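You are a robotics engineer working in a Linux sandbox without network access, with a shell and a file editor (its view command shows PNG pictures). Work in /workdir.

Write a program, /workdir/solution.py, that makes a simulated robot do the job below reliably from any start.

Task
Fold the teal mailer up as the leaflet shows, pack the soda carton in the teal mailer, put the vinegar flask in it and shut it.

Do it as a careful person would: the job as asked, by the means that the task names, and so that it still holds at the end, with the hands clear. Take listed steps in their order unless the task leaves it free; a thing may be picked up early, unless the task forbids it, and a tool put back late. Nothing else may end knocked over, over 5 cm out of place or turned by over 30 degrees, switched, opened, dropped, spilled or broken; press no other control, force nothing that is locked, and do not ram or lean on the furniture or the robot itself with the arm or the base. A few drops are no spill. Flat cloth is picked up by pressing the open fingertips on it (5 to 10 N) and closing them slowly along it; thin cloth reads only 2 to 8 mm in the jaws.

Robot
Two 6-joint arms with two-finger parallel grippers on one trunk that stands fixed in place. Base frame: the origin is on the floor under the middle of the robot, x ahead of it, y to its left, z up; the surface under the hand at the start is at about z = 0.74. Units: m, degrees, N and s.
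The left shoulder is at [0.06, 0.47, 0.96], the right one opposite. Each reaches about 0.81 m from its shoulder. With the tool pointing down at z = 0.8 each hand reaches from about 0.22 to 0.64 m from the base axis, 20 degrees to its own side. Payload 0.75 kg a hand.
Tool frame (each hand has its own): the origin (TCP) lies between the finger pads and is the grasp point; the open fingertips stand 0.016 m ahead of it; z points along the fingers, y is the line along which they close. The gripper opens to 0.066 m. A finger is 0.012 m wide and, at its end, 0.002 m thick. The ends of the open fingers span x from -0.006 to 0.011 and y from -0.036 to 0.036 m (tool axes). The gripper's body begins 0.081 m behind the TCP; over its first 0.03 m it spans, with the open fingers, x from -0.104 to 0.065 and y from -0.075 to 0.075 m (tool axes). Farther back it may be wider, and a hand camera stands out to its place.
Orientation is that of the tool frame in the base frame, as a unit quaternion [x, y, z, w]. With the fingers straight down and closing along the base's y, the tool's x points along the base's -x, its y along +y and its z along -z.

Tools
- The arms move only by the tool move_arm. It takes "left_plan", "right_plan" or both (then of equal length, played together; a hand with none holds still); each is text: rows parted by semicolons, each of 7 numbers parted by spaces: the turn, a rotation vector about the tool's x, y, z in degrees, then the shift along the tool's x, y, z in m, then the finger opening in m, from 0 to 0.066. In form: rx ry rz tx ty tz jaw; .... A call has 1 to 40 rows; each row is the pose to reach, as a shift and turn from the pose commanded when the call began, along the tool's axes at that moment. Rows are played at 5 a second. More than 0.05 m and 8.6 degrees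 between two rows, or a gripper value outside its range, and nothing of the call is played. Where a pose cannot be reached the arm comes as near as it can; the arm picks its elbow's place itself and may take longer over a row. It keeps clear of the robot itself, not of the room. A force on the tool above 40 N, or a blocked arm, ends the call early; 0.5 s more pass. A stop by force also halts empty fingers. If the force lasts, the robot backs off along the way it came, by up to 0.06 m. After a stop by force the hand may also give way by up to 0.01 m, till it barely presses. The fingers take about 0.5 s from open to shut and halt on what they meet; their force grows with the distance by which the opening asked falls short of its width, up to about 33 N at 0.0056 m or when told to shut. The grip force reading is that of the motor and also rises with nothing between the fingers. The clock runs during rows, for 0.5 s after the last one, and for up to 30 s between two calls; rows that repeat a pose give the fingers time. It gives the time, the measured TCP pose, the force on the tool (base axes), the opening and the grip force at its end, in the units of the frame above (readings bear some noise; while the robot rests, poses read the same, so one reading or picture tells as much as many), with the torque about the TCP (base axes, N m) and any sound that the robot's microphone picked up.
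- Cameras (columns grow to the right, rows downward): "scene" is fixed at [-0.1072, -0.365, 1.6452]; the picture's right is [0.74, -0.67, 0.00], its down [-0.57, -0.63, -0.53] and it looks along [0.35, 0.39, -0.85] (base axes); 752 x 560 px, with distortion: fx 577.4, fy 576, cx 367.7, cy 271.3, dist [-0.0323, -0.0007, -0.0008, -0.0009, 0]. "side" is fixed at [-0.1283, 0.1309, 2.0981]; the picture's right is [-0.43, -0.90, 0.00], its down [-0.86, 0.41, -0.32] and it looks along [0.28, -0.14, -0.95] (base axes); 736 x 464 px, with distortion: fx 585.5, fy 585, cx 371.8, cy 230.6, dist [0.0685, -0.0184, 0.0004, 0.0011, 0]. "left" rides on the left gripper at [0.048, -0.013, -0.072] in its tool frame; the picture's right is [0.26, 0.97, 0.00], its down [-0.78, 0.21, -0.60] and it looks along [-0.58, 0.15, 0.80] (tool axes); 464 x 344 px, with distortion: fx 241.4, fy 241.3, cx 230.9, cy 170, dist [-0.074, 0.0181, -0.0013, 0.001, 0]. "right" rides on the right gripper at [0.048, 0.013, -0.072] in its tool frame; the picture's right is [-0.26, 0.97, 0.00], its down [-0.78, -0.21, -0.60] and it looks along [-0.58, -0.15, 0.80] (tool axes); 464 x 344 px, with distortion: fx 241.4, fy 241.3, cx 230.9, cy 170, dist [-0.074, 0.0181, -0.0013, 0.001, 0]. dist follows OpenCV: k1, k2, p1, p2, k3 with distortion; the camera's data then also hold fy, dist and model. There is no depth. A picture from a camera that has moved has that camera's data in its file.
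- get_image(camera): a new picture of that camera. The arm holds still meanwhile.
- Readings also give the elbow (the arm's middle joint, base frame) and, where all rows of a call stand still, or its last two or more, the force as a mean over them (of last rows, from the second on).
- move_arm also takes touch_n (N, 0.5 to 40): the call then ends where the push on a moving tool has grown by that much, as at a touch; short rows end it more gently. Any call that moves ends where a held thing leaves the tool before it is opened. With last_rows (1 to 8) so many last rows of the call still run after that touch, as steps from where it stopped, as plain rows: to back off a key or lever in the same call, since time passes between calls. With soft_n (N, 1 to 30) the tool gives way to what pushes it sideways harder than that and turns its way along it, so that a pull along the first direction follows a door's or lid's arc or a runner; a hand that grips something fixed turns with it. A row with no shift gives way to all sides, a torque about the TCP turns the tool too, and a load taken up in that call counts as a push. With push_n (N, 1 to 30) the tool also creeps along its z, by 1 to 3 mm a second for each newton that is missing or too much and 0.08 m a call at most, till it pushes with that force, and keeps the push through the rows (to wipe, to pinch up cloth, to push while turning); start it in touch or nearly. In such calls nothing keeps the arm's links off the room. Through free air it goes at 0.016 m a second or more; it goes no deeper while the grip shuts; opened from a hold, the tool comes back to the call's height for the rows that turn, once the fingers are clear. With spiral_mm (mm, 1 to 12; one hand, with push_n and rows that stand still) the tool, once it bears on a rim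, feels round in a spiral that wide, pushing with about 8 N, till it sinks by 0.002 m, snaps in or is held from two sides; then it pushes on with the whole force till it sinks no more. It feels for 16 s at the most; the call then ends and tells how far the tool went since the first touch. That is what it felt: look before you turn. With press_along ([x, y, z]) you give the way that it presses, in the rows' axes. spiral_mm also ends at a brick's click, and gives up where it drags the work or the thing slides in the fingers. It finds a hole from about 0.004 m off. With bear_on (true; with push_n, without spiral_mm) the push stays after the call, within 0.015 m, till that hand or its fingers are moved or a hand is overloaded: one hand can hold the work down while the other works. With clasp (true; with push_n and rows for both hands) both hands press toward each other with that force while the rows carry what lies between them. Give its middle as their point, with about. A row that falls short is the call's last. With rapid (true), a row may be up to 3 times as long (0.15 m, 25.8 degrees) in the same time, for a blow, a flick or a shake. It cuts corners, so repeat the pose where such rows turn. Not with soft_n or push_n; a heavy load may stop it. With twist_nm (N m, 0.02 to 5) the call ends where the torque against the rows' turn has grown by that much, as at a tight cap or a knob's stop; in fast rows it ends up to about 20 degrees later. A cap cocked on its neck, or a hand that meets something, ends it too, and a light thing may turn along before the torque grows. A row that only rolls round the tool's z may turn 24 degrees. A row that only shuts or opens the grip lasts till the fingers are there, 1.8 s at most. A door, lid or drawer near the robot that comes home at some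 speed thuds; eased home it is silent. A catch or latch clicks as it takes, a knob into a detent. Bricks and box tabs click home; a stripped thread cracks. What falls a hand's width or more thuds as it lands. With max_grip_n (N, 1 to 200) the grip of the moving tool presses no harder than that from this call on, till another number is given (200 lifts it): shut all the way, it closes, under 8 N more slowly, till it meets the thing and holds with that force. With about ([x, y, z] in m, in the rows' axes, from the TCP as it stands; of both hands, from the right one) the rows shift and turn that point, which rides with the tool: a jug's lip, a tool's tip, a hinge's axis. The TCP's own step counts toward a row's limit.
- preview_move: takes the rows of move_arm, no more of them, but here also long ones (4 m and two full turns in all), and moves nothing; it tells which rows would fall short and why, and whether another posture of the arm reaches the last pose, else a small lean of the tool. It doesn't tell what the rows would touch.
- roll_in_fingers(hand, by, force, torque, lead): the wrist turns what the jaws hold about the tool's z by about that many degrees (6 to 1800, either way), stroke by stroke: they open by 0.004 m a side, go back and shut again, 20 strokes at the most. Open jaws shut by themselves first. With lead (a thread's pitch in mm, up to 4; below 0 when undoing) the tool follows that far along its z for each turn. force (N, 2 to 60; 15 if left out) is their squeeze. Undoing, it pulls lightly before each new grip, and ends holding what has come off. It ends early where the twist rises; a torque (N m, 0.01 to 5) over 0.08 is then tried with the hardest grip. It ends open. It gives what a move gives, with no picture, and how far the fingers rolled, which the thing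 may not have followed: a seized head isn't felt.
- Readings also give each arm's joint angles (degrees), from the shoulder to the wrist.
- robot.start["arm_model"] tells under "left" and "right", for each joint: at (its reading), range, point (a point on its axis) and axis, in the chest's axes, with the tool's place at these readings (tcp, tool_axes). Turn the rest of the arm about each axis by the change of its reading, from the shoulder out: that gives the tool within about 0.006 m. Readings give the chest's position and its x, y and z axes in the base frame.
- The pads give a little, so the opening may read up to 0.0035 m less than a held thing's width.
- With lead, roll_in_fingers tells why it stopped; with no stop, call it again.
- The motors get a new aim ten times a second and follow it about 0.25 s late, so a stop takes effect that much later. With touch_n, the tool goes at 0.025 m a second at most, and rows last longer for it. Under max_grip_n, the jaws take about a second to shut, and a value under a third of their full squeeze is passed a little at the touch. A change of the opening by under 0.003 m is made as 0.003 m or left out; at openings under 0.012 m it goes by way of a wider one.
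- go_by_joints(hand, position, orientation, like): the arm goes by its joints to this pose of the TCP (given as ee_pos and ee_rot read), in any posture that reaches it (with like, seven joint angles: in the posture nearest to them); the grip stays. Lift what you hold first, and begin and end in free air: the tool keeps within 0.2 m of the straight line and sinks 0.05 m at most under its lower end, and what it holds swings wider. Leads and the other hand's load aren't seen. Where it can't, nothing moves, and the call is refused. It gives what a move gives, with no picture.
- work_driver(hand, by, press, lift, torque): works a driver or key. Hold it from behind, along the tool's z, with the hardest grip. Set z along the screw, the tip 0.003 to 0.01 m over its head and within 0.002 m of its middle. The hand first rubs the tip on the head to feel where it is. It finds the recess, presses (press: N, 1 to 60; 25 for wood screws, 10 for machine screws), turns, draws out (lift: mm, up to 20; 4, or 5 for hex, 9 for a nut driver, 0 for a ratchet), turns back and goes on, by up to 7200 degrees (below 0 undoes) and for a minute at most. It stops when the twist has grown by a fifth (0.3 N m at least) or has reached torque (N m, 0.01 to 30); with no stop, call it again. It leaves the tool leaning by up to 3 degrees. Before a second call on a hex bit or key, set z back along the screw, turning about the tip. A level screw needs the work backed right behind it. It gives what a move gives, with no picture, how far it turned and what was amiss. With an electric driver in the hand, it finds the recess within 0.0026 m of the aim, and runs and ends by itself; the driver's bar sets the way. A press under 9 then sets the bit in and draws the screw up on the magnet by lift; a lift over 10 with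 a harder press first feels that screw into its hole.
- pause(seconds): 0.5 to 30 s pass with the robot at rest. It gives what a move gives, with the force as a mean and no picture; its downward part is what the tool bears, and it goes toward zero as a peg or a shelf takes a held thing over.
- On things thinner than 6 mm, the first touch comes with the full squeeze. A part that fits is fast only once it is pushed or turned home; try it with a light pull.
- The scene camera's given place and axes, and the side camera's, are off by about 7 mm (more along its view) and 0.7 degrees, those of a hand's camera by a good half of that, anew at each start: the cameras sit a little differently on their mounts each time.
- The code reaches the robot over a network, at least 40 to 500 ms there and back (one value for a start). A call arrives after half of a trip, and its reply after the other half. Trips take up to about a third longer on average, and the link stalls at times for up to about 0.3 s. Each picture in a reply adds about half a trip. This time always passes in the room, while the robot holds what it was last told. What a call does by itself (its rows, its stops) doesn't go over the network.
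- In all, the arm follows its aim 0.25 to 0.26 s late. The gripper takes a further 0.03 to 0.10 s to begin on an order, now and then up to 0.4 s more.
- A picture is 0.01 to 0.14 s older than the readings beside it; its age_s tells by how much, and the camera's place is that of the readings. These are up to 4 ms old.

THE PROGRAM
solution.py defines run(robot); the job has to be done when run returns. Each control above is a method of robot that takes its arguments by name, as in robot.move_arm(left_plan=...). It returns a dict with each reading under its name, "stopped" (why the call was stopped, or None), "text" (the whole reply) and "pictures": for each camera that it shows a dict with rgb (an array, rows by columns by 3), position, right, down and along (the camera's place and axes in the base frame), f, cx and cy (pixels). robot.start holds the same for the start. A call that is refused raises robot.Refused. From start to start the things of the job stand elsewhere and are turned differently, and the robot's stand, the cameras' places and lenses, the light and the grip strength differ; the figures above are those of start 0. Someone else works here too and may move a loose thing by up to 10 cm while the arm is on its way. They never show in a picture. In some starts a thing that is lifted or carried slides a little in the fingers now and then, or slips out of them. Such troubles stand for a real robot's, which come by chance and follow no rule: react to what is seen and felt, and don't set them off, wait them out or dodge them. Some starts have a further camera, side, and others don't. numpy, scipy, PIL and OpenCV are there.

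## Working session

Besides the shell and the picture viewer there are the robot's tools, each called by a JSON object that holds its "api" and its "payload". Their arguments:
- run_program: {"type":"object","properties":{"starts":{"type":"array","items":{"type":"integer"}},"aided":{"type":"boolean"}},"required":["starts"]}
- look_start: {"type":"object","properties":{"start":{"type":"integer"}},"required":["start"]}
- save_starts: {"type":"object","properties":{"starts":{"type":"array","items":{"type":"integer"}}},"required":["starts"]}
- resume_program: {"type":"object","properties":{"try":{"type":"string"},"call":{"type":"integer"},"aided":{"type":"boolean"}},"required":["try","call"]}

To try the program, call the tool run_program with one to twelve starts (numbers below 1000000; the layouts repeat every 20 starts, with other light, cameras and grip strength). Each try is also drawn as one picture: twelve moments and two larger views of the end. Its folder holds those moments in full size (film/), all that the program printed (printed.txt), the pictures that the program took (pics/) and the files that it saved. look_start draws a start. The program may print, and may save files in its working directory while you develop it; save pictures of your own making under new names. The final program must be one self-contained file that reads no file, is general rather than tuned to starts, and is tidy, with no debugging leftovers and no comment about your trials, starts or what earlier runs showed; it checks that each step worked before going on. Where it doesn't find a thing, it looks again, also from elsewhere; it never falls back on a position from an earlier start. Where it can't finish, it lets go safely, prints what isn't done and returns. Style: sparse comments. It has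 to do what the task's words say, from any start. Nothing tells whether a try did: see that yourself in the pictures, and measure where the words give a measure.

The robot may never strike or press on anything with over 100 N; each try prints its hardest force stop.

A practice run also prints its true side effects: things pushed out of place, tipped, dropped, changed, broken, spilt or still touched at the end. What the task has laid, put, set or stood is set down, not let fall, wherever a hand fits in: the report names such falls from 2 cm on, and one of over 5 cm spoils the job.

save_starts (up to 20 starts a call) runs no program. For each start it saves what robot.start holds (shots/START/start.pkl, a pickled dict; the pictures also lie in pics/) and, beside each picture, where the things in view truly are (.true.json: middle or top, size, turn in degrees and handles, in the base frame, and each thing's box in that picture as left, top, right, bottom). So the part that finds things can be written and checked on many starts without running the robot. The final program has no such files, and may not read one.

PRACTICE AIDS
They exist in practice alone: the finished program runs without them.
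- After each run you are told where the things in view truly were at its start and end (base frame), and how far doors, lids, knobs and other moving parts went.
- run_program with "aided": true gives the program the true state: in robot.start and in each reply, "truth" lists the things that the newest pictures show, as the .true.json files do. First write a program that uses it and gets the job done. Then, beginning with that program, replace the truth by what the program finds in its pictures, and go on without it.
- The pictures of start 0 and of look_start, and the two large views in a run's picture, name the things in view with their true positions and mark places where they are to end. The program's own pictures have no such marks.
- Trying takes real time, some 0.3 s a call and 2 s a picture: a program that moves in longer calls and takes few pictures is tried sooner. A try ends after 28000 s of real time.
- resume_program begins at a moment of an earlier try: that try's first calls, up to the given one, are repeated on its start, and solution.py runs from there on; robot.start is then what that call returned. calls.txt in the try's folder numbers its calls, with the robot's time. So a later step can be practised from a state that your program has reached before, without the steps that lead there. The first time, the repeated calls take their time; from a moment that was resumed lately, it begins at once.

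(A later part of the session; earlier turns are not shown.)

```bash
cd /workdir; wc -l dev/*.py; cat dev/mk.sh dev/dry.sh dev/sum.sh dev/log.sh
```

```text
    52 dev/calfit.py
    33 dev/calmodel.py
    71 dev/check.py
   114 dev/devlib.py
    64 dev/dry.py
    25 dev/ex.py
     7 dev/extra.py
    29 dev/fric.py
    14 dev/head.py
   355 dev/job.py
    12 dev/kin_check.py
    98 dev/lib0.py
   100 dev/model.py
    20 dev/mont.py
    29 dev/mosaic.py
   250 dev/motion.py
    41 dev/outline0.py
   267 dev/steps.py
    16 dev/stiff.py
    18 dev/stiff2.py
     9 dev/sub.py
    14 dev/tt.py
    27 dev/vis0.py
   307 dev/vision.py
    51 dev/vt.py
  2023 total
# usage: sh dev/mk.sh [LAST_STAGE] [RUN CALL]   -> dev build of solution.py
cd /workdir; (cat dev/motion.py dev/model.py dev/vision.py dev/steps.py dev/job.py dev/devlib.py dev/extra.py; echo "LAST = ${1:-99}"; if [ -n "$2" ]; then echo "RESUME = ($2, $3)"; else echo "RESUME = None"; fi) > solution.py; python3 -m py_compile solution.py
cd /workdir; python3 dev/dry.py ${1:-9} 2>&1 | grep -v "${ALL:-^[0-9]* [a-z_]* . f[+-]-[a-zA-Z ]* -\?[0-9]\(; . f[+-]-[a-zA-Z ]* -\?[0-9]\)*$}" | grep -v "^  " | tail -${2:-40}
# summary of a run's starts: calibration, troubles, end state
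cd /workdir; for d in runs/$(printf %03d $1)_*; do echo "## $d grip $(grep -o ' w [0-3]\.[0-9]/[0-9]*' $d/log.txt | sed 's,.*/,,' | sort -n | tail -1) calls $(tail -1 $d/calls.txt | cut -d' ' -f1,2) $(grep -m1 CAL $d/log.txt | grep -o 'err.*min ....')"; awk '/^[0-9]/{n=$1} /^Trying|^Not done|^CRASH/{sub(/Trying to /,""); sub(/a move ended early: stopped in/,""); print " ", n, substr($0,1,110)}' $d/log.txt; done
# usage: log.sh RUN START FROM TO [width] ; HIDE=regex drops lines
cd /workdir; awk -v a=$3 -v b=$4 '/^[0-9]/{n=$1} n>=a && n<=b' runs/$(printf %03d $1)_start$2/log.txt | sed -E "s,(board${NOITEM:+|carton|flask}) [^ ]+ ?,,g" | grep -v "${HIDE:-| $}" | grep -v 'pic [a-z]* $' | cut -c1-${5:-130}
```

```bash
cd /workdir; cat dev/motion.py dev/model.py
```

```text
import math
import re
from contextlib import suppress
from copy import copy
from functools import partial

import cv2
import numpy as np
from scipy.ndimage import map_coordinates
from scipy.spatial.transform import Rotation

X, Y, Z = np.eye(3)
SIDES = {'left': 1, 'right': -1}
OPEN = 0.066
TIP = np.array([0.0025, 0.0, 0.016])
LINKS = np.array([[0, 0, 0], [0, 0, 0], [0.0596, 0, 0.3], [0, 0, 0.2], [0, 0, 0.1], [0, 0, 0.1998]])
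LIMITS = np.radians([[-175, 175], [-104, 70], [13, 178], [-175, 175], [-105, 126], [-175, 175]])
STIFFNESS = np.array([72.0, 230.0, 220.0, 55.0, 110.0, 10.0])
FRICTION = np.radians([0.25, 0.22, 0.20, 0.08, 0.08, 0.28])
FRICTION_PER_LOAD = np.radians([0.0, 0.068, 0.07, 0.0, 0.0, 0.0])
SAG_PER_LOAD = np.radians([0.0, 0.15, 0.14, 1.3, 0.5, 0.0])


def unit(v):
    v = np.asarray(v, float)
    return v / np.linalg.norm(v)


def mm(*values):
    return np.array(values, float) / 1000


def polar(radius, degrees):
    return radius * math.cos(math.radians(degrees)), radius * math.sin(math.radians(degrees))


def rotvec(v):
    return cv2.Rodrigues(np.asarray(v, float))[0]


def turn(axis, degrees):
    return rotvec(unit(axis) * math.radians(degrees))


def vector_of(R):
    return Rotation.from_matrix(R).as_rotvec()


def frame(z, y):
    """Tool axes with the fingers along z, closing as nearly as may be along y."""
    z = unit(z)
    y = unit(y - z * np.dot(y, z))
    return np.column_stack([np.cross(y, z), y, z])


def upright(facing, lean=(0, 0)):
    """Tool axes with the fingers down and the camera at that bearing, then with the wrist leant toward x and y."""
    return rotvec(np.radians([-lean[1], lean[0], 0.0])) @ turn(Z, facing) @ np.diag([1.0, -1.0, -1.0])


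def forward(side, q):
    """TCP, tool axes, joint points and joint axes at the joint angles q."""
    R, p = np.eye(3), np.array([0.06, 0.47 * side, 0.96])
    points, axes = [], []
    for link, axis, angle in zip(LINKS, (-side * Z, Y, Y, -side * Z, Y, -side * Z), q):
        p = p + R @ link
        points.append(p)
        axes.append(R @ axis)
        R = R @ rotvec(axis * angle)
    return p, R, np.array(points), np.array(axes)


def inverse(side, p, R):
    """Joint angles for a tool pose, or None if it is too far away."""
    w = p - LINKS[5, 2] * R[:, 2] - [0.06, 0.47 * side, 0.96]
    upper, fore, crook = math.hypot(0.0596, 0.3), 0.3, math.atan2(0.0596, 0.3)
    cosine = (w @ w - upper ** 2 - fore ** 2) / (2 * upper * fore)
    if abs(cosine) > 1:
        return None
    bend, yaw = math.acos(cosine), math.atan2(w[1], w[0])
    shoulder = (math.atan2(math.hypot(w[0], w[1]), w[2]) - crook
                - math.atan2(fore * math.sin(bend), upper + fore * cosine))
    M = (rotvec(Z * yaw) @ rotvec(Y * (shoulder + bend + crook))).T @ R
    return np.array([-side * yaw, shoulder, bend + crook, -side * math.atan2(M[1, 2], M[0, 2]),
                     math.acos(np.clip(M[2, 2], -1, 1)), -side * math.atan2(M[2, 1], -M[2, 0])])


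def torques(side, q, point, force):
    _, _, points, axes = forward(side, q)
    return np.einsum('ij,ij->i', axes, np.cross(point - points, force))


def own_weight(side, q):
    p, R, points, _ = forward(side, q)
    masses = (0.81, points[2], 2), (0.56, points[4], 3), (0.84, p + R @ mm(-15, 0, -90), 6)
    return sum(torques(side, q, at, -9.81 * mass * Z) * (np.arange(6) < joints) for mass, at, joints in masses)


def camera_pose(picture):
    axes = np.column_stack([picture['right'], picture['down'], picture['along']])
    return np.array(picture['position']), Rotation.from_matrix(axes).as_matrix()


class Failed(Exception):
    pass


class Aim:
    """Where a hand is meant to be: the point midway between its fingertips, its axes, opening and push."""

    def __init__(self, p, R, jaw=0.0, force=(0, 0, 0)):
        self.p, self.R, self.jaw, self.force = np.array(p, float), R, jaw, np.array(force, float)

    def but(self, **changes):
        return Aim(**{**vars(self), **changes})

    def shifted(self, by):
        return self.but(p=self.p + by, force=(0, 0, 0))

    def toward(self, other, part):
        mix = lambda a, b: a + (b - a) * part
        R = self.R @ rotvec(vector_of(self.R.T @ other.R) * part)
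        return Aim(mix(self.p, other.p), R, mix(self.jaw, other.jaw), mix(self.force, other.force))


class Arm:
    """One arm, with its joints' zero errors, sag and friction allowed for."""

    def __init__(self, name, reading):
        self.name, self.side = name, SIDES[name]
        self.zero, self.mount, self.trim, self.drag = np.zeros((4, 6))
        self.read(reading)
        R, (p, axes) = Rotation.from_quat(reading[name + '_ee_rot']).as_matrix(), camera_pose(reading['pictures'][name])
        self.camera = R.T @ (p - reading[name + '_ee_pos']), R.T @ axes
        self.wanted, self.sense = self.q, np.zeros(6)
        self.aim = Aim(*self.tip(), self.width)
        self.halt()

    def read(self, reading):
        self.q = np.radians(np.delete(reading[self.name + '_joint angles'], 2))
        self.width = reading[self.name + '_gripper_width']

    def halt(self):
        self.commanded = self.q - SAG_PER_LOAD * own_weight(self.side, self.q)

    def learn(self):
        """At rest in free air, what the joints fall short by corrects the allowance for sag and friction."""
        short = 0.3 * np.clip(self.wanted - self.q, -0.01, 0.01)
        self.trim = np.clip(self.trim + short, -0.02, 0.02)
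        self.drag = np.clip(self.drag + 0.5 * short * self.sense, -FRICTION, 0.006)

    def tip(self):
        p, R = forward(self.side, self.q + self.zero)[:2]
        return p + R @ TIP, R

    def joints_for(self, aim):
        q = inverse(self.side, aim.p - aim.R @ TIP, aim.R)
        return None if q is None else q - self.zero

    def swing(self, start, end):
        """Aims from start to end with every joint turning evenly, so that the wrist never winds up."""
        a, b = self.joints_for(start), self.joints_for(end)
        if a is None or b is None:
            raise Failed(f'the {self.name} hand cannot reach {end.p.round(3)}')
        way = []
        for part in np.linspace(0, 1, 2 + int(np.abs(b - a).max() / 0.35))[1:]:
            p, R = forward(self.side, a + (b - a) * part + self.zero)[:2]
            way.append(start.toward(end, part).but(R=R))
        return way

    def over(self, aim, height):
        """A way to the aim that crosses at the given height."""
        up, across = (a.shifted(Z * max(0.0, height - a.p[2])) for a in (self.aim, aim))
        return [up, *self.swing(up, across), aim]

    def rows(self, aims):
        p0, R0 = forward(self.side, self.commanded)[:2]
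        rows = []
        for aim in aims:
            q = self.joints_for(aim)
            if q is None:
                raise Failed(f'the {self.name} hand cannot reach {aim.p.round(3)}')
            self.sense = np.clip(self.sense + (q - self.wanted) / math.radians(0.15), -1, 1)
            weight, push = own_weight(self.side, q), torques(self.side, q, aim.p, aim.force)
            friction = FRICTION + self.drag + FRICTION_PER_LOAD * np.abs(weight - push)
            self.wanted, self.aim = q, aim
            self.commanded = q + self.trim - SAG_PER_LOAD * weight + friction * self.sense + push / STIFFNESS
            if np.any(self.commanded < LIMITS[:, 0] + 0.01) or np.any(self.commanded > LIMITS[:, 1] - 0.01):
                raise Failed(f'the {self.name} hand cannot reach {aim.p.round(3)} {np.degrees(self.commanded).round()}')
            p, R = forward(self.side, self.commanded)[:2]
            row = [*np.degrees(vector_of(R0.T @ R)), *(R0.T @ (p - p0)), min(max(aim.jaw, 0.0), OPEN)]
            rows.append(' '.join(f'{value:.5f}' for value in row))
        return '; '.join(rows)


class Rig:
    def __init__(self, robot):
        self.robot = robot
        self.arms = {name: Arm(name, robot.start) for name in SIDES}
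        self.left, self.right = self.arms['left'], self.arms['right']
        self.left.other, self.right.other = self.right, self.left
        self.reply, self.clicks = robot.start, 0

    def take(self, reply):
        self.reply = reply
        self.clicks += str(reply.get('heard')).count('click')
        for arm in self.arms.values():
            arm.read(reply)

    def wait(self, seconds):
        self.take(self.robot.pause(seconds=seconds))

    def picture(self, arm):
        reply = self.robot.get_image(camera=arm.name)
        self.clicks += str(reply.get('heard')).count('click')
        return reply['pictures'][arm.name]

    def move(self, ways, speed=0.15, spin=28.0, yielding=False, **options):
        """Plays each arm's list of aims; both arms reach their n-th aims together."""
        ways = {arm: [arm.aim] + list(way) for arm, way in ways.items()}
        legs = max(len(way) for way in ways.values())
        plans = {arm: [] for arm in ways}
        for k in range(1, legs):
            ends = {arm: (way[min(k - 1, len(way) - 1)], way[min(k, len(way) - 1)]) for arm, way in ways.items()}
            count = max(1, *(math.ceil(5 * max(np.linalg.norm(b.p - a.p) / speed,
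                                               math.degrees(np.linalg.norm(vector_of(a.R.T @ b.R))) / spin,
                                               np.linalg.norm(b.force - a.force) / 15.0) - 1e-6)
                             for a, b in ends.values()))
            for arm, (a, b) in ends.items():
                plans[arm] += [a.toward(b, (i + 1) / count) for i in range(count)]
        while any(plans.values()):
            after = {arm: copy(arm) for arm in plans}
            rows = {arm.name + '_plan': after[arm].rows(plan[:40]) for arm, plan in plans.items()}
            try:
                reply = self.robot.move_arm(**rows, **options)
            except self.robot.Refused as refusal:
                raise Failed(f'a move was refused: {refusal}') from refusal
            for arm, moved in after.items():
                arm.aim, arm.wanted, arm.commanded, arm.sense = moved.aim, moved.wanted, moved.commanded, moved.sense
            self.take(reply)
            why, done = reply['stopped'] or next((key for key in reply if 'out of reach' in key), None), 40
            if why:
                for arm in self.arms.values():
                    arm.halt()
                if not (yielding and 'left the tool' in why):
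                    raise Failed(f'a move ended early: {why}')
                count = len(next(iter(plans.values())))
                done = min(int(re.search(r'row (\d+)|$', why).group(1) or 40), count - 1)
                plans = {arm: plans.get(arm, [arm.aim] * count) for arm in self.arms.values()}
            plans = {arm: plan[done:] for arm, plan in plans.items()}


def mirrored(half):
    return half + [(x, -y) for x, y in half[::-1]]


def blank():
    """The mailer's panels in mm, as it lies flat: parent, a point of the crease, its axis and the outline."""
    panels = {
        'base': (None, (56.5, 0), Y, mirrored([(-56.5, 93), (56.5, 93)])),
        'front': ('base', (-56.5, 0), Y, mirrored([(-115, 91.5), (-56.5, 91.5)])),
        'back': ('base', (56.5, 0), -Y, mirrored([(56.5, 91.5), (115, 91.5)])),
        'lid': ('back', (115, 0), -Y, mirrored([(115, 84), (225.5, 84)])),
        'tuck': ('lid', (225.5, 0), -Y, mirrored([(225.5, 78), (260, 78), (273, 72), (278.5, 60)])),
    }
    sides = {
        'front ear': ('front', 90, [(-60, 90), (-113, 90), (-111, 118), (-98, 142.5), (-64, 142.5), (-60, 138.5)]),
        'back ear': ('back', 90, [(60, 90), (60, 138.5), (64, 142.5), (98, 142.5), (111, 118), (113, 90)]),
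        'wing': ('lid', 82, [(117.5, 82), (121.5, 96), (130, 108), (146, 121.5), (165, 132.5), (200.5, 132.5), (218.5, 82)]),
        'outer': ('base', 93, [(-57.5, 93), (-57.5, 152), (57.5, 152), (57.5, 93)]),
        'top': ('outer', 152, [(-54, 152), (-54, 159), (54, 159), (54, 152)]),
        'inner': ('top', 159, [(-54, 159), (-50, 216), (50, 216), (54, 159)]),
    }
    for side in (1, -1):
        for name, (parent, y, outline) in sides.items():
            panels[name, side] = ((parent, side) if parent in sides else parent, (0, side * y), side * X,
                                  [(x, side * y) for x, y in outline[::side]])
    return {name: (parent, mm(*point, 0), axis, np.array([mm(x, y, 0) for x, y in outline]))
            for name, (parent, point, axis, outline) in panels.items()}


CARD = 0.003
PANELS = blank()
WALL = 'outer', 'top', 'inner'
LATCHED = {'outer': 90, 'top': 84, 'inner': 96, 'front ear': 90, 'back ear': 90}


class Mailer:
    """Where the mailer lies and how far each crease is folded, in degrees."""

    def __init__(self, p, yaw=0.0):
        self.p, self.yaw = np.array(p, float), yaw
        self.angles = dict.fromkeys(PANELS, 0.0)

    @property
    def R(self):
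        return turn(Z, self.yaw)

    def at(self, x, y, z):
        """A place given in mm from the middle of the base's underside."""
        return self.p + self.R @ mm(x, y, z)

    def frames(self):
        frames = {}
        for name, (parent, point, axis, _) in PANELS.items():
            R, p = frames[parent] if parent else (self.R, self.p + Z * CARD / 2)
            fold = turn(axis, self.angles[name])
            frames[name] = R @ fold, p + R @ (point - fold @ point)
        return frames

    def aim(self, place, facing, lean=(0, 0), jaw=0.0, force=(0, 0, 0)):
        """A hand pose in the mailer's axes: the camera's side faces that bearing, the wrist leans by so many degrees."""
        return Aim(self.at(*place), self.R @ upright(facing, lean), jaw / 1000, self.R @ np.array(force, float))

    def folded(self, angles):
        other = Mailer(self.p, self.yaw)
        other.angles = {**self.angles, **angles}
        return other

    def carried(self, aim, panel, other):
        """The aim of a hand that holds the panel, once the mailer has become the other."""
        (R0, p0), (R1, p1) = self.frames()[panel], other.frames()[panel]
        return aim.but(p=p1 + R1 @ R0.T @ (aim.p - p0), R=R1 @ R0.T @ aim.R)


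def corners(x, y, z):
    return np.array([(a, b, c) for a in x for b in y for c in z]) / 1000


class Item:
    """A thing to pack, as solids of one colour each; the first colour is the one that gives it away."""

    def __init__(self, name, width, parts):
        self.name, self.width, self.parts = name, width, parts
        self.p, self.yaw = None, 0.0

    def outline(self):
        return np.vstack(self.solids(self.p, self.yaw))

    def solids(self, p, yaw):
        return [p + part @ turn(Z, yaw).T for part in self.parts.values()]


def carton():
    return Item('soda carton', 55, {'yellow': corners((-45, 45), (-27.5, 27.5), (0, 30))})


def flask():
    body = np.vstack([corners((-48, 30), (-20, 20), (3, 21)), corners((-45, 27), (-23, 23), (3, 21))])
    return Item('vinegar flask', 46, {'green': corners((32, 48), (-8, 8), (6, 18)), 'white': body})
```

```bash
cd /workdir; cat dev/vision.py
```

```text
def slabs():
    """Each panel as bounding planes (normal, offset, whether teal), and points along its edges with their direction."""
    planes, rims = np.zeros((len(PANELS), 10, 5)), []
    for k, (name, (_, _, _, outline)) in enumerate(PANELS.items()):
        creases = [(point, axis) for other, (parent, point, axis, _) in PANELS.items() if name in (other, parent)]
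        planes[k], planes[k, 1] = (*Z, CARD / 2, 1), (*-Z, CARD / 2, 1)
        for i, (a, b) in enumerate(zip(outline, np.roll(outline, -1, 0))):
            along, length = unit(b - a), np.linalg.norm(b - a)
            out = np.cross(along, Z) * np.sign(np.cross(along, Z) @ (a - outline.mean(0)))
            creased = any(np.abs(np.cross([a - point, b - point], axis)).max() < 1e-6 for point, axis in creases)
            planes[k, i + 2] = *out, out @ a, creased
            rims += [(k, *(a + along * s + Z * z), *along)
                     for s in np.arange(0.003, length - 0.002, 0.004) for z in (-CARD / 2, CARD / 2)]
    rims = np.array(rims)
    return planes, rims[:, 0].astype(int), rims[:, 1:4], rims[:, 4:]


PLANES, RIM_PANEL, RIM_POINT, RIM_ALONG = slabs()


def hand_parts(arm):
    """The corners of the fingers, their rail and the cameras, where the hand now is."""
    p, R = arm.tip()
    finger = np.vstack([corners((-4, 5), (0, 2), (0,)), corners((-18, 23), (0, 24), (-68, -90))]) + Y * arm.width / 2
    body = corners((-36, 20), (-75, 75), (-91, -121)), corners((-113, 63), (-30, 30), (-80, -216))
    return [p + part @ R.T for part in (finger, finger * (1, -1, 1), *body)]


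def stacked(box):
    return (np.array(part) for part in zip(*box.frames().values()))


def rim_points(box):
    R, p = stacked(box)
    return np.einsum('nij,nj->ni', R[RIM_PANEL], RIM_POINT) + p[RIM_PANEL]


class View:
    """A picture from a hand's camera, freed of distortion."""

    def __init__(self, arm, picture):
        self.arm = arm
        self.K = np.array([[picture['f'], 0, picture['cx']], [0, picture.get('fy', picture['f']), picture['cy']], [0, 0, 1]])
        straight = cv2.undistort(np.float32(picture['rgb']), self.K, np.array(picture.get('dist', np.zeros(5))))
        self.channels = red, green, blue = cv2.split(cv2.GaussianBlur(straight, (0, 0), 0.6))
        self.tint, light = green + blue - 2 * red, red + green + blue + 20
        self.teal = self.tint / light
        self.colours = {'yellow': ramp((np.minimum(red, green) - blue) / light, 0.08, 0.15),
                        'green': ramp((green - np.maximum(red, blue)) / light, 0.045, 0.09),
                        'white': ramp(self.teal, -0.11, 0.01) * ramp(self.teal, 0.22, 0.15) * ramp(light, 150, 260)}
        self.hidden = np.zeros(red.shape, np.uint8)
        p, axes = camera_pose(picture)
        R = axes @ arm.camera[1].T
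        self.q = inverse(arm.side, p - R @ arm.camera[0], R)
        self.place()

    def place(self):
        arm = self.arm
        p, R = forward(arm.side, self.q + arm.zero)[:2]
        self.p, self.R = p + R @ (arm.camera[0] + arm.mount[:3]), R @ rotvec(arm.mount[3:]) @ arm.camera[1]

    def pixels(self, points):
        seen = (points - self.p) @ self.R
        return (seen[..., :2] / np.maximum(seen[..., 2:], 0.005)) * self.K.diagonal()[:2] + self.K[:2, 2]

    def cover(self, solids, shrink=1):
        """The pixels that convex solids, given by their corners, take up."""
        mask = np.zeros(self.hidden[::shrink, ::shrink].shape, np.uint8)
        for solid in solids:
            cv2.fillConvexPoly(mask, cv2.convexHull(np.int32(np.rint(self.pixels(solid) / shrink))), 1)
        return mask

    def hide(self, solids, margin):
        self.hidden = cv2.dilate(self.cover(solids), cv2.getStructuringElement(cv2.MORPH_ELLIPSE, (2 * margin + 1,) * 2))
        self.evidence = cv2.blur(np.clip((self.teal - 0.19) / 0.05, -1, 1) * (1 - self.hidden), (3, 3))[::2, ::2]

    def cast(self, box, points):
        """How far beyond each point its sight line meets the mailer, and whether on a teal face."""
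        R, p = stacked(box)
        normals = np.einsum('kij,knj->kni', R, PLANES[..., :3])
        room = PLANES[..., 3] + np.einsum('kni,ki->kn', normals, p - self.p)
        distance = np.linalg.norm(points - self.p, axis=1)
        rays = (points - self.p) / distance[:, None]
        nearest, teal = np.full(len(points), np.inf), np.zeros(len(points), bool)
        for k in range(len(PLANES)):
            slope = normals[k] @ rays.T + 1e-12
            reach = room[k, :, None] / slope
            entries = np.where(slope < 0, reach, 0)
            entry = entries.max(0)
            hit = (entry < np.where(slope > 0, reach, np.inf).min(0)) & (entry < nearest)
            nearest[hit], teal[hit] = entry[hit], PLANES[k, entries[:, hit].argmax(0), 4]
        return nearest - distance, teal

    def borders(self, box, which=None):
        """The rim points at which teal should end in this picture, their pixels, and the way out of the teal."""
        which = np.arange(len(RIM_PANEL)) if which is None else which
        points = rim_points(box)[which]
        free = sample(self.hidden, self.pixels(points), 1) == 0
        which, points = which[free], points[free]
        along = np.einsum('nij,nj->ni', next(stacked(box))[RIM_PANEL[which]], RIM_ALONG[which])
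        across = np.cross(along, points - self.p)
        across *= 0.0012 / np.linalg.norm(across, axis=1, keepdims=True)
        beyond, teal = (part.reshape(5, -1) for part in self.cast(box, np.vstack([points + k * across for k in (-2, -0.1, 0.1, 1, -1)])))
        forth = teal[0] & teal[1] & ~teal[2] & ~teal[3]
        back = teal[2] & teal[3] & ~teal[1] & ~teal[4]
        keep = (forth | back) & (beyond[1:3].min(0) > -0.002)
        at = self.pixels(points[keep])
        out = (self.pixels(points[keep] + along[keep] * 0.001) - at)[:, ::-1] * (1, -1)
        outward = self.pixels((points + np.where(forth, 1, -1)[:, None] * across)[keep]) - at
        out *= (np.sign((out * outward).sum(1)) / np.linalg.norm(out, axis=1))[:, None]
        return which[keep], at, out

    def match(self, box, span):
        """For the borders, where teal does end within so many pixels."""
        which, at, out = self.borders(box)
        steps = np.arange(-span - 1.25, span + 1.3, 0.25)
        line = at[:, None] + steps[:, None] * out[:, None]
        teal, tint, hidden = sample(self.teal, line), sample(self.tint, line), sample(self.hidden, line, 1)
        valid = (teal[:, :-10] > 0.17) & (teal[:, :-10] - teal[:, 10:] > 0.07) & (hidden[:, 10:] == 0)
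        drop = (tint[:, 2:-8] - tint[:, 8:-2]) * valid * (1 - 0.5 * (steps[5:-5] / (span + 3)) ** 2)
        found = drop.max(1) > 0
        return which[found], line[np.arange(len(at)), drop.argmax(1) + 5][found], out[found]

    def misses(self, points, match):
        which, at, out = match
        return ((self.pixels(points[which]) - at) * out).sum(1)


def ramp(values, low, high):
    return np.clip((values - low) / (high - low), 0, 1)


def sample(image, pixels, outside=0):
    return map_coordinates(image, [pixels[..., 1], pixels[..., 0]], order=1, cval=outside)


def settle(residuals, x, sigma, scale, rounds=3):
    """Robust Gauss-Newton steps on x, which is held near zero by its spreads."""
    for _ in range(rounds):
        r = residuals(x)
        J = np.column_stack([(residuals(x + step) - r) * 100 for step in np.diag(sigma / 100)])
        weight = 0.3 / (scale ** 2 + r ** 2)
        H = J.T @ (J * weight[:, None]) + np.eye(len(x))
        x = x - sigma * np.linalg.solve(H, J.T @ (weight * r) + x / sigma)
    residuals(x)
    return x


def climb(score, x, steps, rounds=3):
    """The best x nearby, by ever smaller steps along each of its axes."""
    x, best = np.array(x, float), score(x)
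    for k in range(rounds):
        moves, better = np.vstack([np.diag(steps), -np.diag(steps)]) / 2 ** k, True
        while better:
            better = False
            for move in moves:
                while (value := score(x + move)) > best:
                    x, best, better = x + move, value, True
    return x


def overlap(views, box):
    """How much more teal than anything else the mailer would cover in these pictures."""
    faces = [PANELS[name][3] @ R.T + p for name, (R, p) in box.frames().items()]
    return sum(float((view.evidence * view.cover(faces, 2)).sum()) for view in views)


def varied(box, x, names=()):
    other = box.folded({name: box.angles[name] + change for name, change in zip(names, x[3:])})
    other.p[:2] += x[:2]
    other.yaw += x[2]
    return other


def search(views, box, reach=0.13):
    """The mailer, folded as it is, where it best covers the teal in the pictures."""
    score = lambda x: overlap(views, varied(box, x))
    shifts = np.arange(-reach, reach + 0.001, 0.026)
    places = sorted(((x, y, yaw) for x in shifts for y in shifts for yaw in (-25, 0, 25)), key=score)
    return varied(box, max((climb(score, x, (0.012, 0.012, 6)) for x in places[-5:]), key=score))


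def refine(views, box, doubts, spans=(12, 7, 4, 2.5)):
    """The mailer with its place and its doubtful creases fitted to the edges in the pictures."""
    names = list(doubts)
    x, sigma = np.zeros(3 + len(names)), np.array([0.02, 0.02, 10, *doubts.values()])
    for span in spans:
        matches = [view.match(varied(box, x, names), span) for view in views]

        def residuals(x):
            points = rim_points(varied(box, x, names))
            return np.concatenate([view.misses(points, match) for view, match in zip(views, matches)])

        x = settle(residuals, x, sigma, span / 4)
    return varied(box, x, names)


def agreement(views, box, panels=PANELS):
    """How many border points of these panels should show, and the share of them that do."""
    mine, points = np.array([name in panels for name in PANELS])[RIM_PANEL], rim_points(box)
    due = sum(mine[view.borders(box)[0]].sum() for view in views)
    matches = [view.match(box, 3) for view in views]
    shown = sum((mine[match[0]] & (np.abs(view.misses(points, match)) < 2)).sum() for view, match in zip(views, matches))
    return due, shown / max(due, 1)


def merit(views, box):
    due, share = agreement(views, box)
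    return due * (share - 0.5) + overlap(views, box) / 20


def track(views, box, doubts, unsure):
    """The mailer as the pictures show it. Each group of unsure creases is tried in several states."""
    doubts = {**doubts, **{name: 15.0 for states in unsure for name in states[0]}}
    best = lambda guesses: max((refine(views, guess, doubts) for guess in guesses), key=lambda fit: merit(views, fit))
    fit = best([box, varied(box, climb(lambda x: overlap(views, varied(box, x)), np.zeros(3), (0.008, 0.008, 4)))])
    for lost in (False, True):
        if lost and agreement(views, fit)[1] > 0.75:
            break
        if lost:
            fit = best([fit, search(views, box)])
        for states in unsure:
            fit = best([fit, *map(fit.folded, states)])
    return fit


def flat_match(view, box):
    """The edges of the flat blank in a picture whose camera's place is only roughly known."""
    box = varied(box, climb(lambda x: overlap([view], varied(box, x)), np.zeros(3), (0.016, 0.016, 4)))
    points, p, R, x = rim_points(box), view.p, view.R, np.zeros(6)
    for span in (20, 14, 9, 6, 4):
        match = view.match(box, span)

        def residuals(x):
            view.p, view.R = box.p + rotvec(x[3:]) @ (p - box.p) + x[:3], rotvec(x[3:]) @ R
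            return view.misses(points, match)

        x = settle(residuals, x, np.repeat([0.015, 0.06], 3), span / 4)
    return view.match(box, 3)


def calibrate(views, box):
    """Fits the joints' zero errors, the cameras' mounts and the flat blank's place to pictures of it."""
    arms = list(dict.fromkeys(view.arm for view in views))
    sigma = np.concatenate([[0.05, 0.05, 10, 0.01], *[np.repeat([0.03, 0.004, 0.007], [6, 3, 3])] * len(arms)])
    x, matches = np.zeros(len(sigma)), [flat_match(view, box) for view in views]

    def placed(x):
        for arm, errors in zip(arms, x[4:].reshape(-1, 2, 6)):
            arm.zero, arm.mount = errors
        for view in views:
            view.place()
        return Mailer(box.p + x[[0, 1, 3]], box.yaw + x[2])

    def residuals(x):
        points = rim_points(placed(x))
        return np.concatenate([view.misses(points, match) for view, match in zip(views, matches)])

    for scale, span in ((20, None), (3, 8), (1.5, 3), (0.8, None)):
        x = settle(residuals, x, sigma, scale)
        matches = [view.match(placed(x), span) for view in views] if span else matches
    return placed(x)


def likeness(views, item, x):
    """How well the item's colours and outline show, from 0 to 2, if it lies at x: its place and its yaw."""
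    scores = []
    for view in views:
        for colour, solid in zip(item.parts, item.solids(x[:3], x[3])):
            hull = cv2.convexHull(np.float32(view.pixels(solid)))[:, 0]
            hull = np.vstack([hull, hull[0]])
            run = np.r_[0, np.cumsum(np.linalg.norm(np.diff(hull, axis=0), axis=1))]
            count = int(np.linalg.norm(solid - solid[0], axis=1).max() * 1000)
            rim = np.column_stack([np.interp(np.arange(count) * run[-1] / count, run, axis) for axis in hull.T])
            out = (np.roll(rim, -1, 0) - np.roll(rim, 1, 0))[:, ::-1] * (1, -1)
            out /= np.linalg.norm(out, axis=1, keepdims=True) + 1e-9
            rings = np.array([rim - 1.3 * out, rim + 1.3 * out, rim - 3 * out, rim + 3 * out, (rim + rim.mean(0)) / 2])
            step = np.diff(np.log([sample(channel, rings[:2]) + 10 for channel in view.channels]), axis=1)[:, 0]
            edge = np.tanh(3 * np.abs(step.mean(0)) + 12 * step.std(0))
            inside, outside, core = sample(view.colours[colour], rings[2:])
            seen = sample(view.hidden, rings, 1).max(0) == 0
            scores.append(np.where(seen, edge + (inside + core) / 2 - outside, 0.5))
    return np.concatenate(scores).mean()


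def find(views, item, floor):
    """The item's likeliest place and yaw on the floor's level, starting from the patches of its first colour."""
    colour, part = next(iter(item.parts.items()))
    middle, guesses = part.mean(0), []
    for view in views:
        patches = np.uint8(view.colours[colour] > 0.6) & (1 - view.hidden)
        _, _, stats, centres = cv2.connectedComponentsWithStats(cv2.morphologyEx(patches, cv2.MORPH_OPEN, np.ones((3, 3))))
        for k in 1 + np.argsort(-stats[1:, 4])[:4]:
            ray = view.R @ np.linalg.solve(view.K, [*centres[k], 1])
            if ray[2] < -0.25:
                spot = view.p + ray * (floor + middle[2] - view.p[2]) / ray[2]
                guesses += [np.r_[spot - turn(Z, yaw) @ middle, yaw] for yaw in range(0, 360, 8)]
    score = partial(likeness, views, item)
    if not guesses:
        return None
    for _ in range(3):
        x = max((climb(score, x, (0.004, 0.004, 0, 4), 4) for x in sorted(guesses, key=score)[-5:]), key=score)
        guesses = [x + np.r_[turn(Z, x[3]) @ mm(along, across, 0), yaw]
                   for along in range(-27, 28, 3) for across in range(-12, 13, 3) for yaw in (-3, 0, 3)]
    return x if score(x) > 1.05 else None
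```

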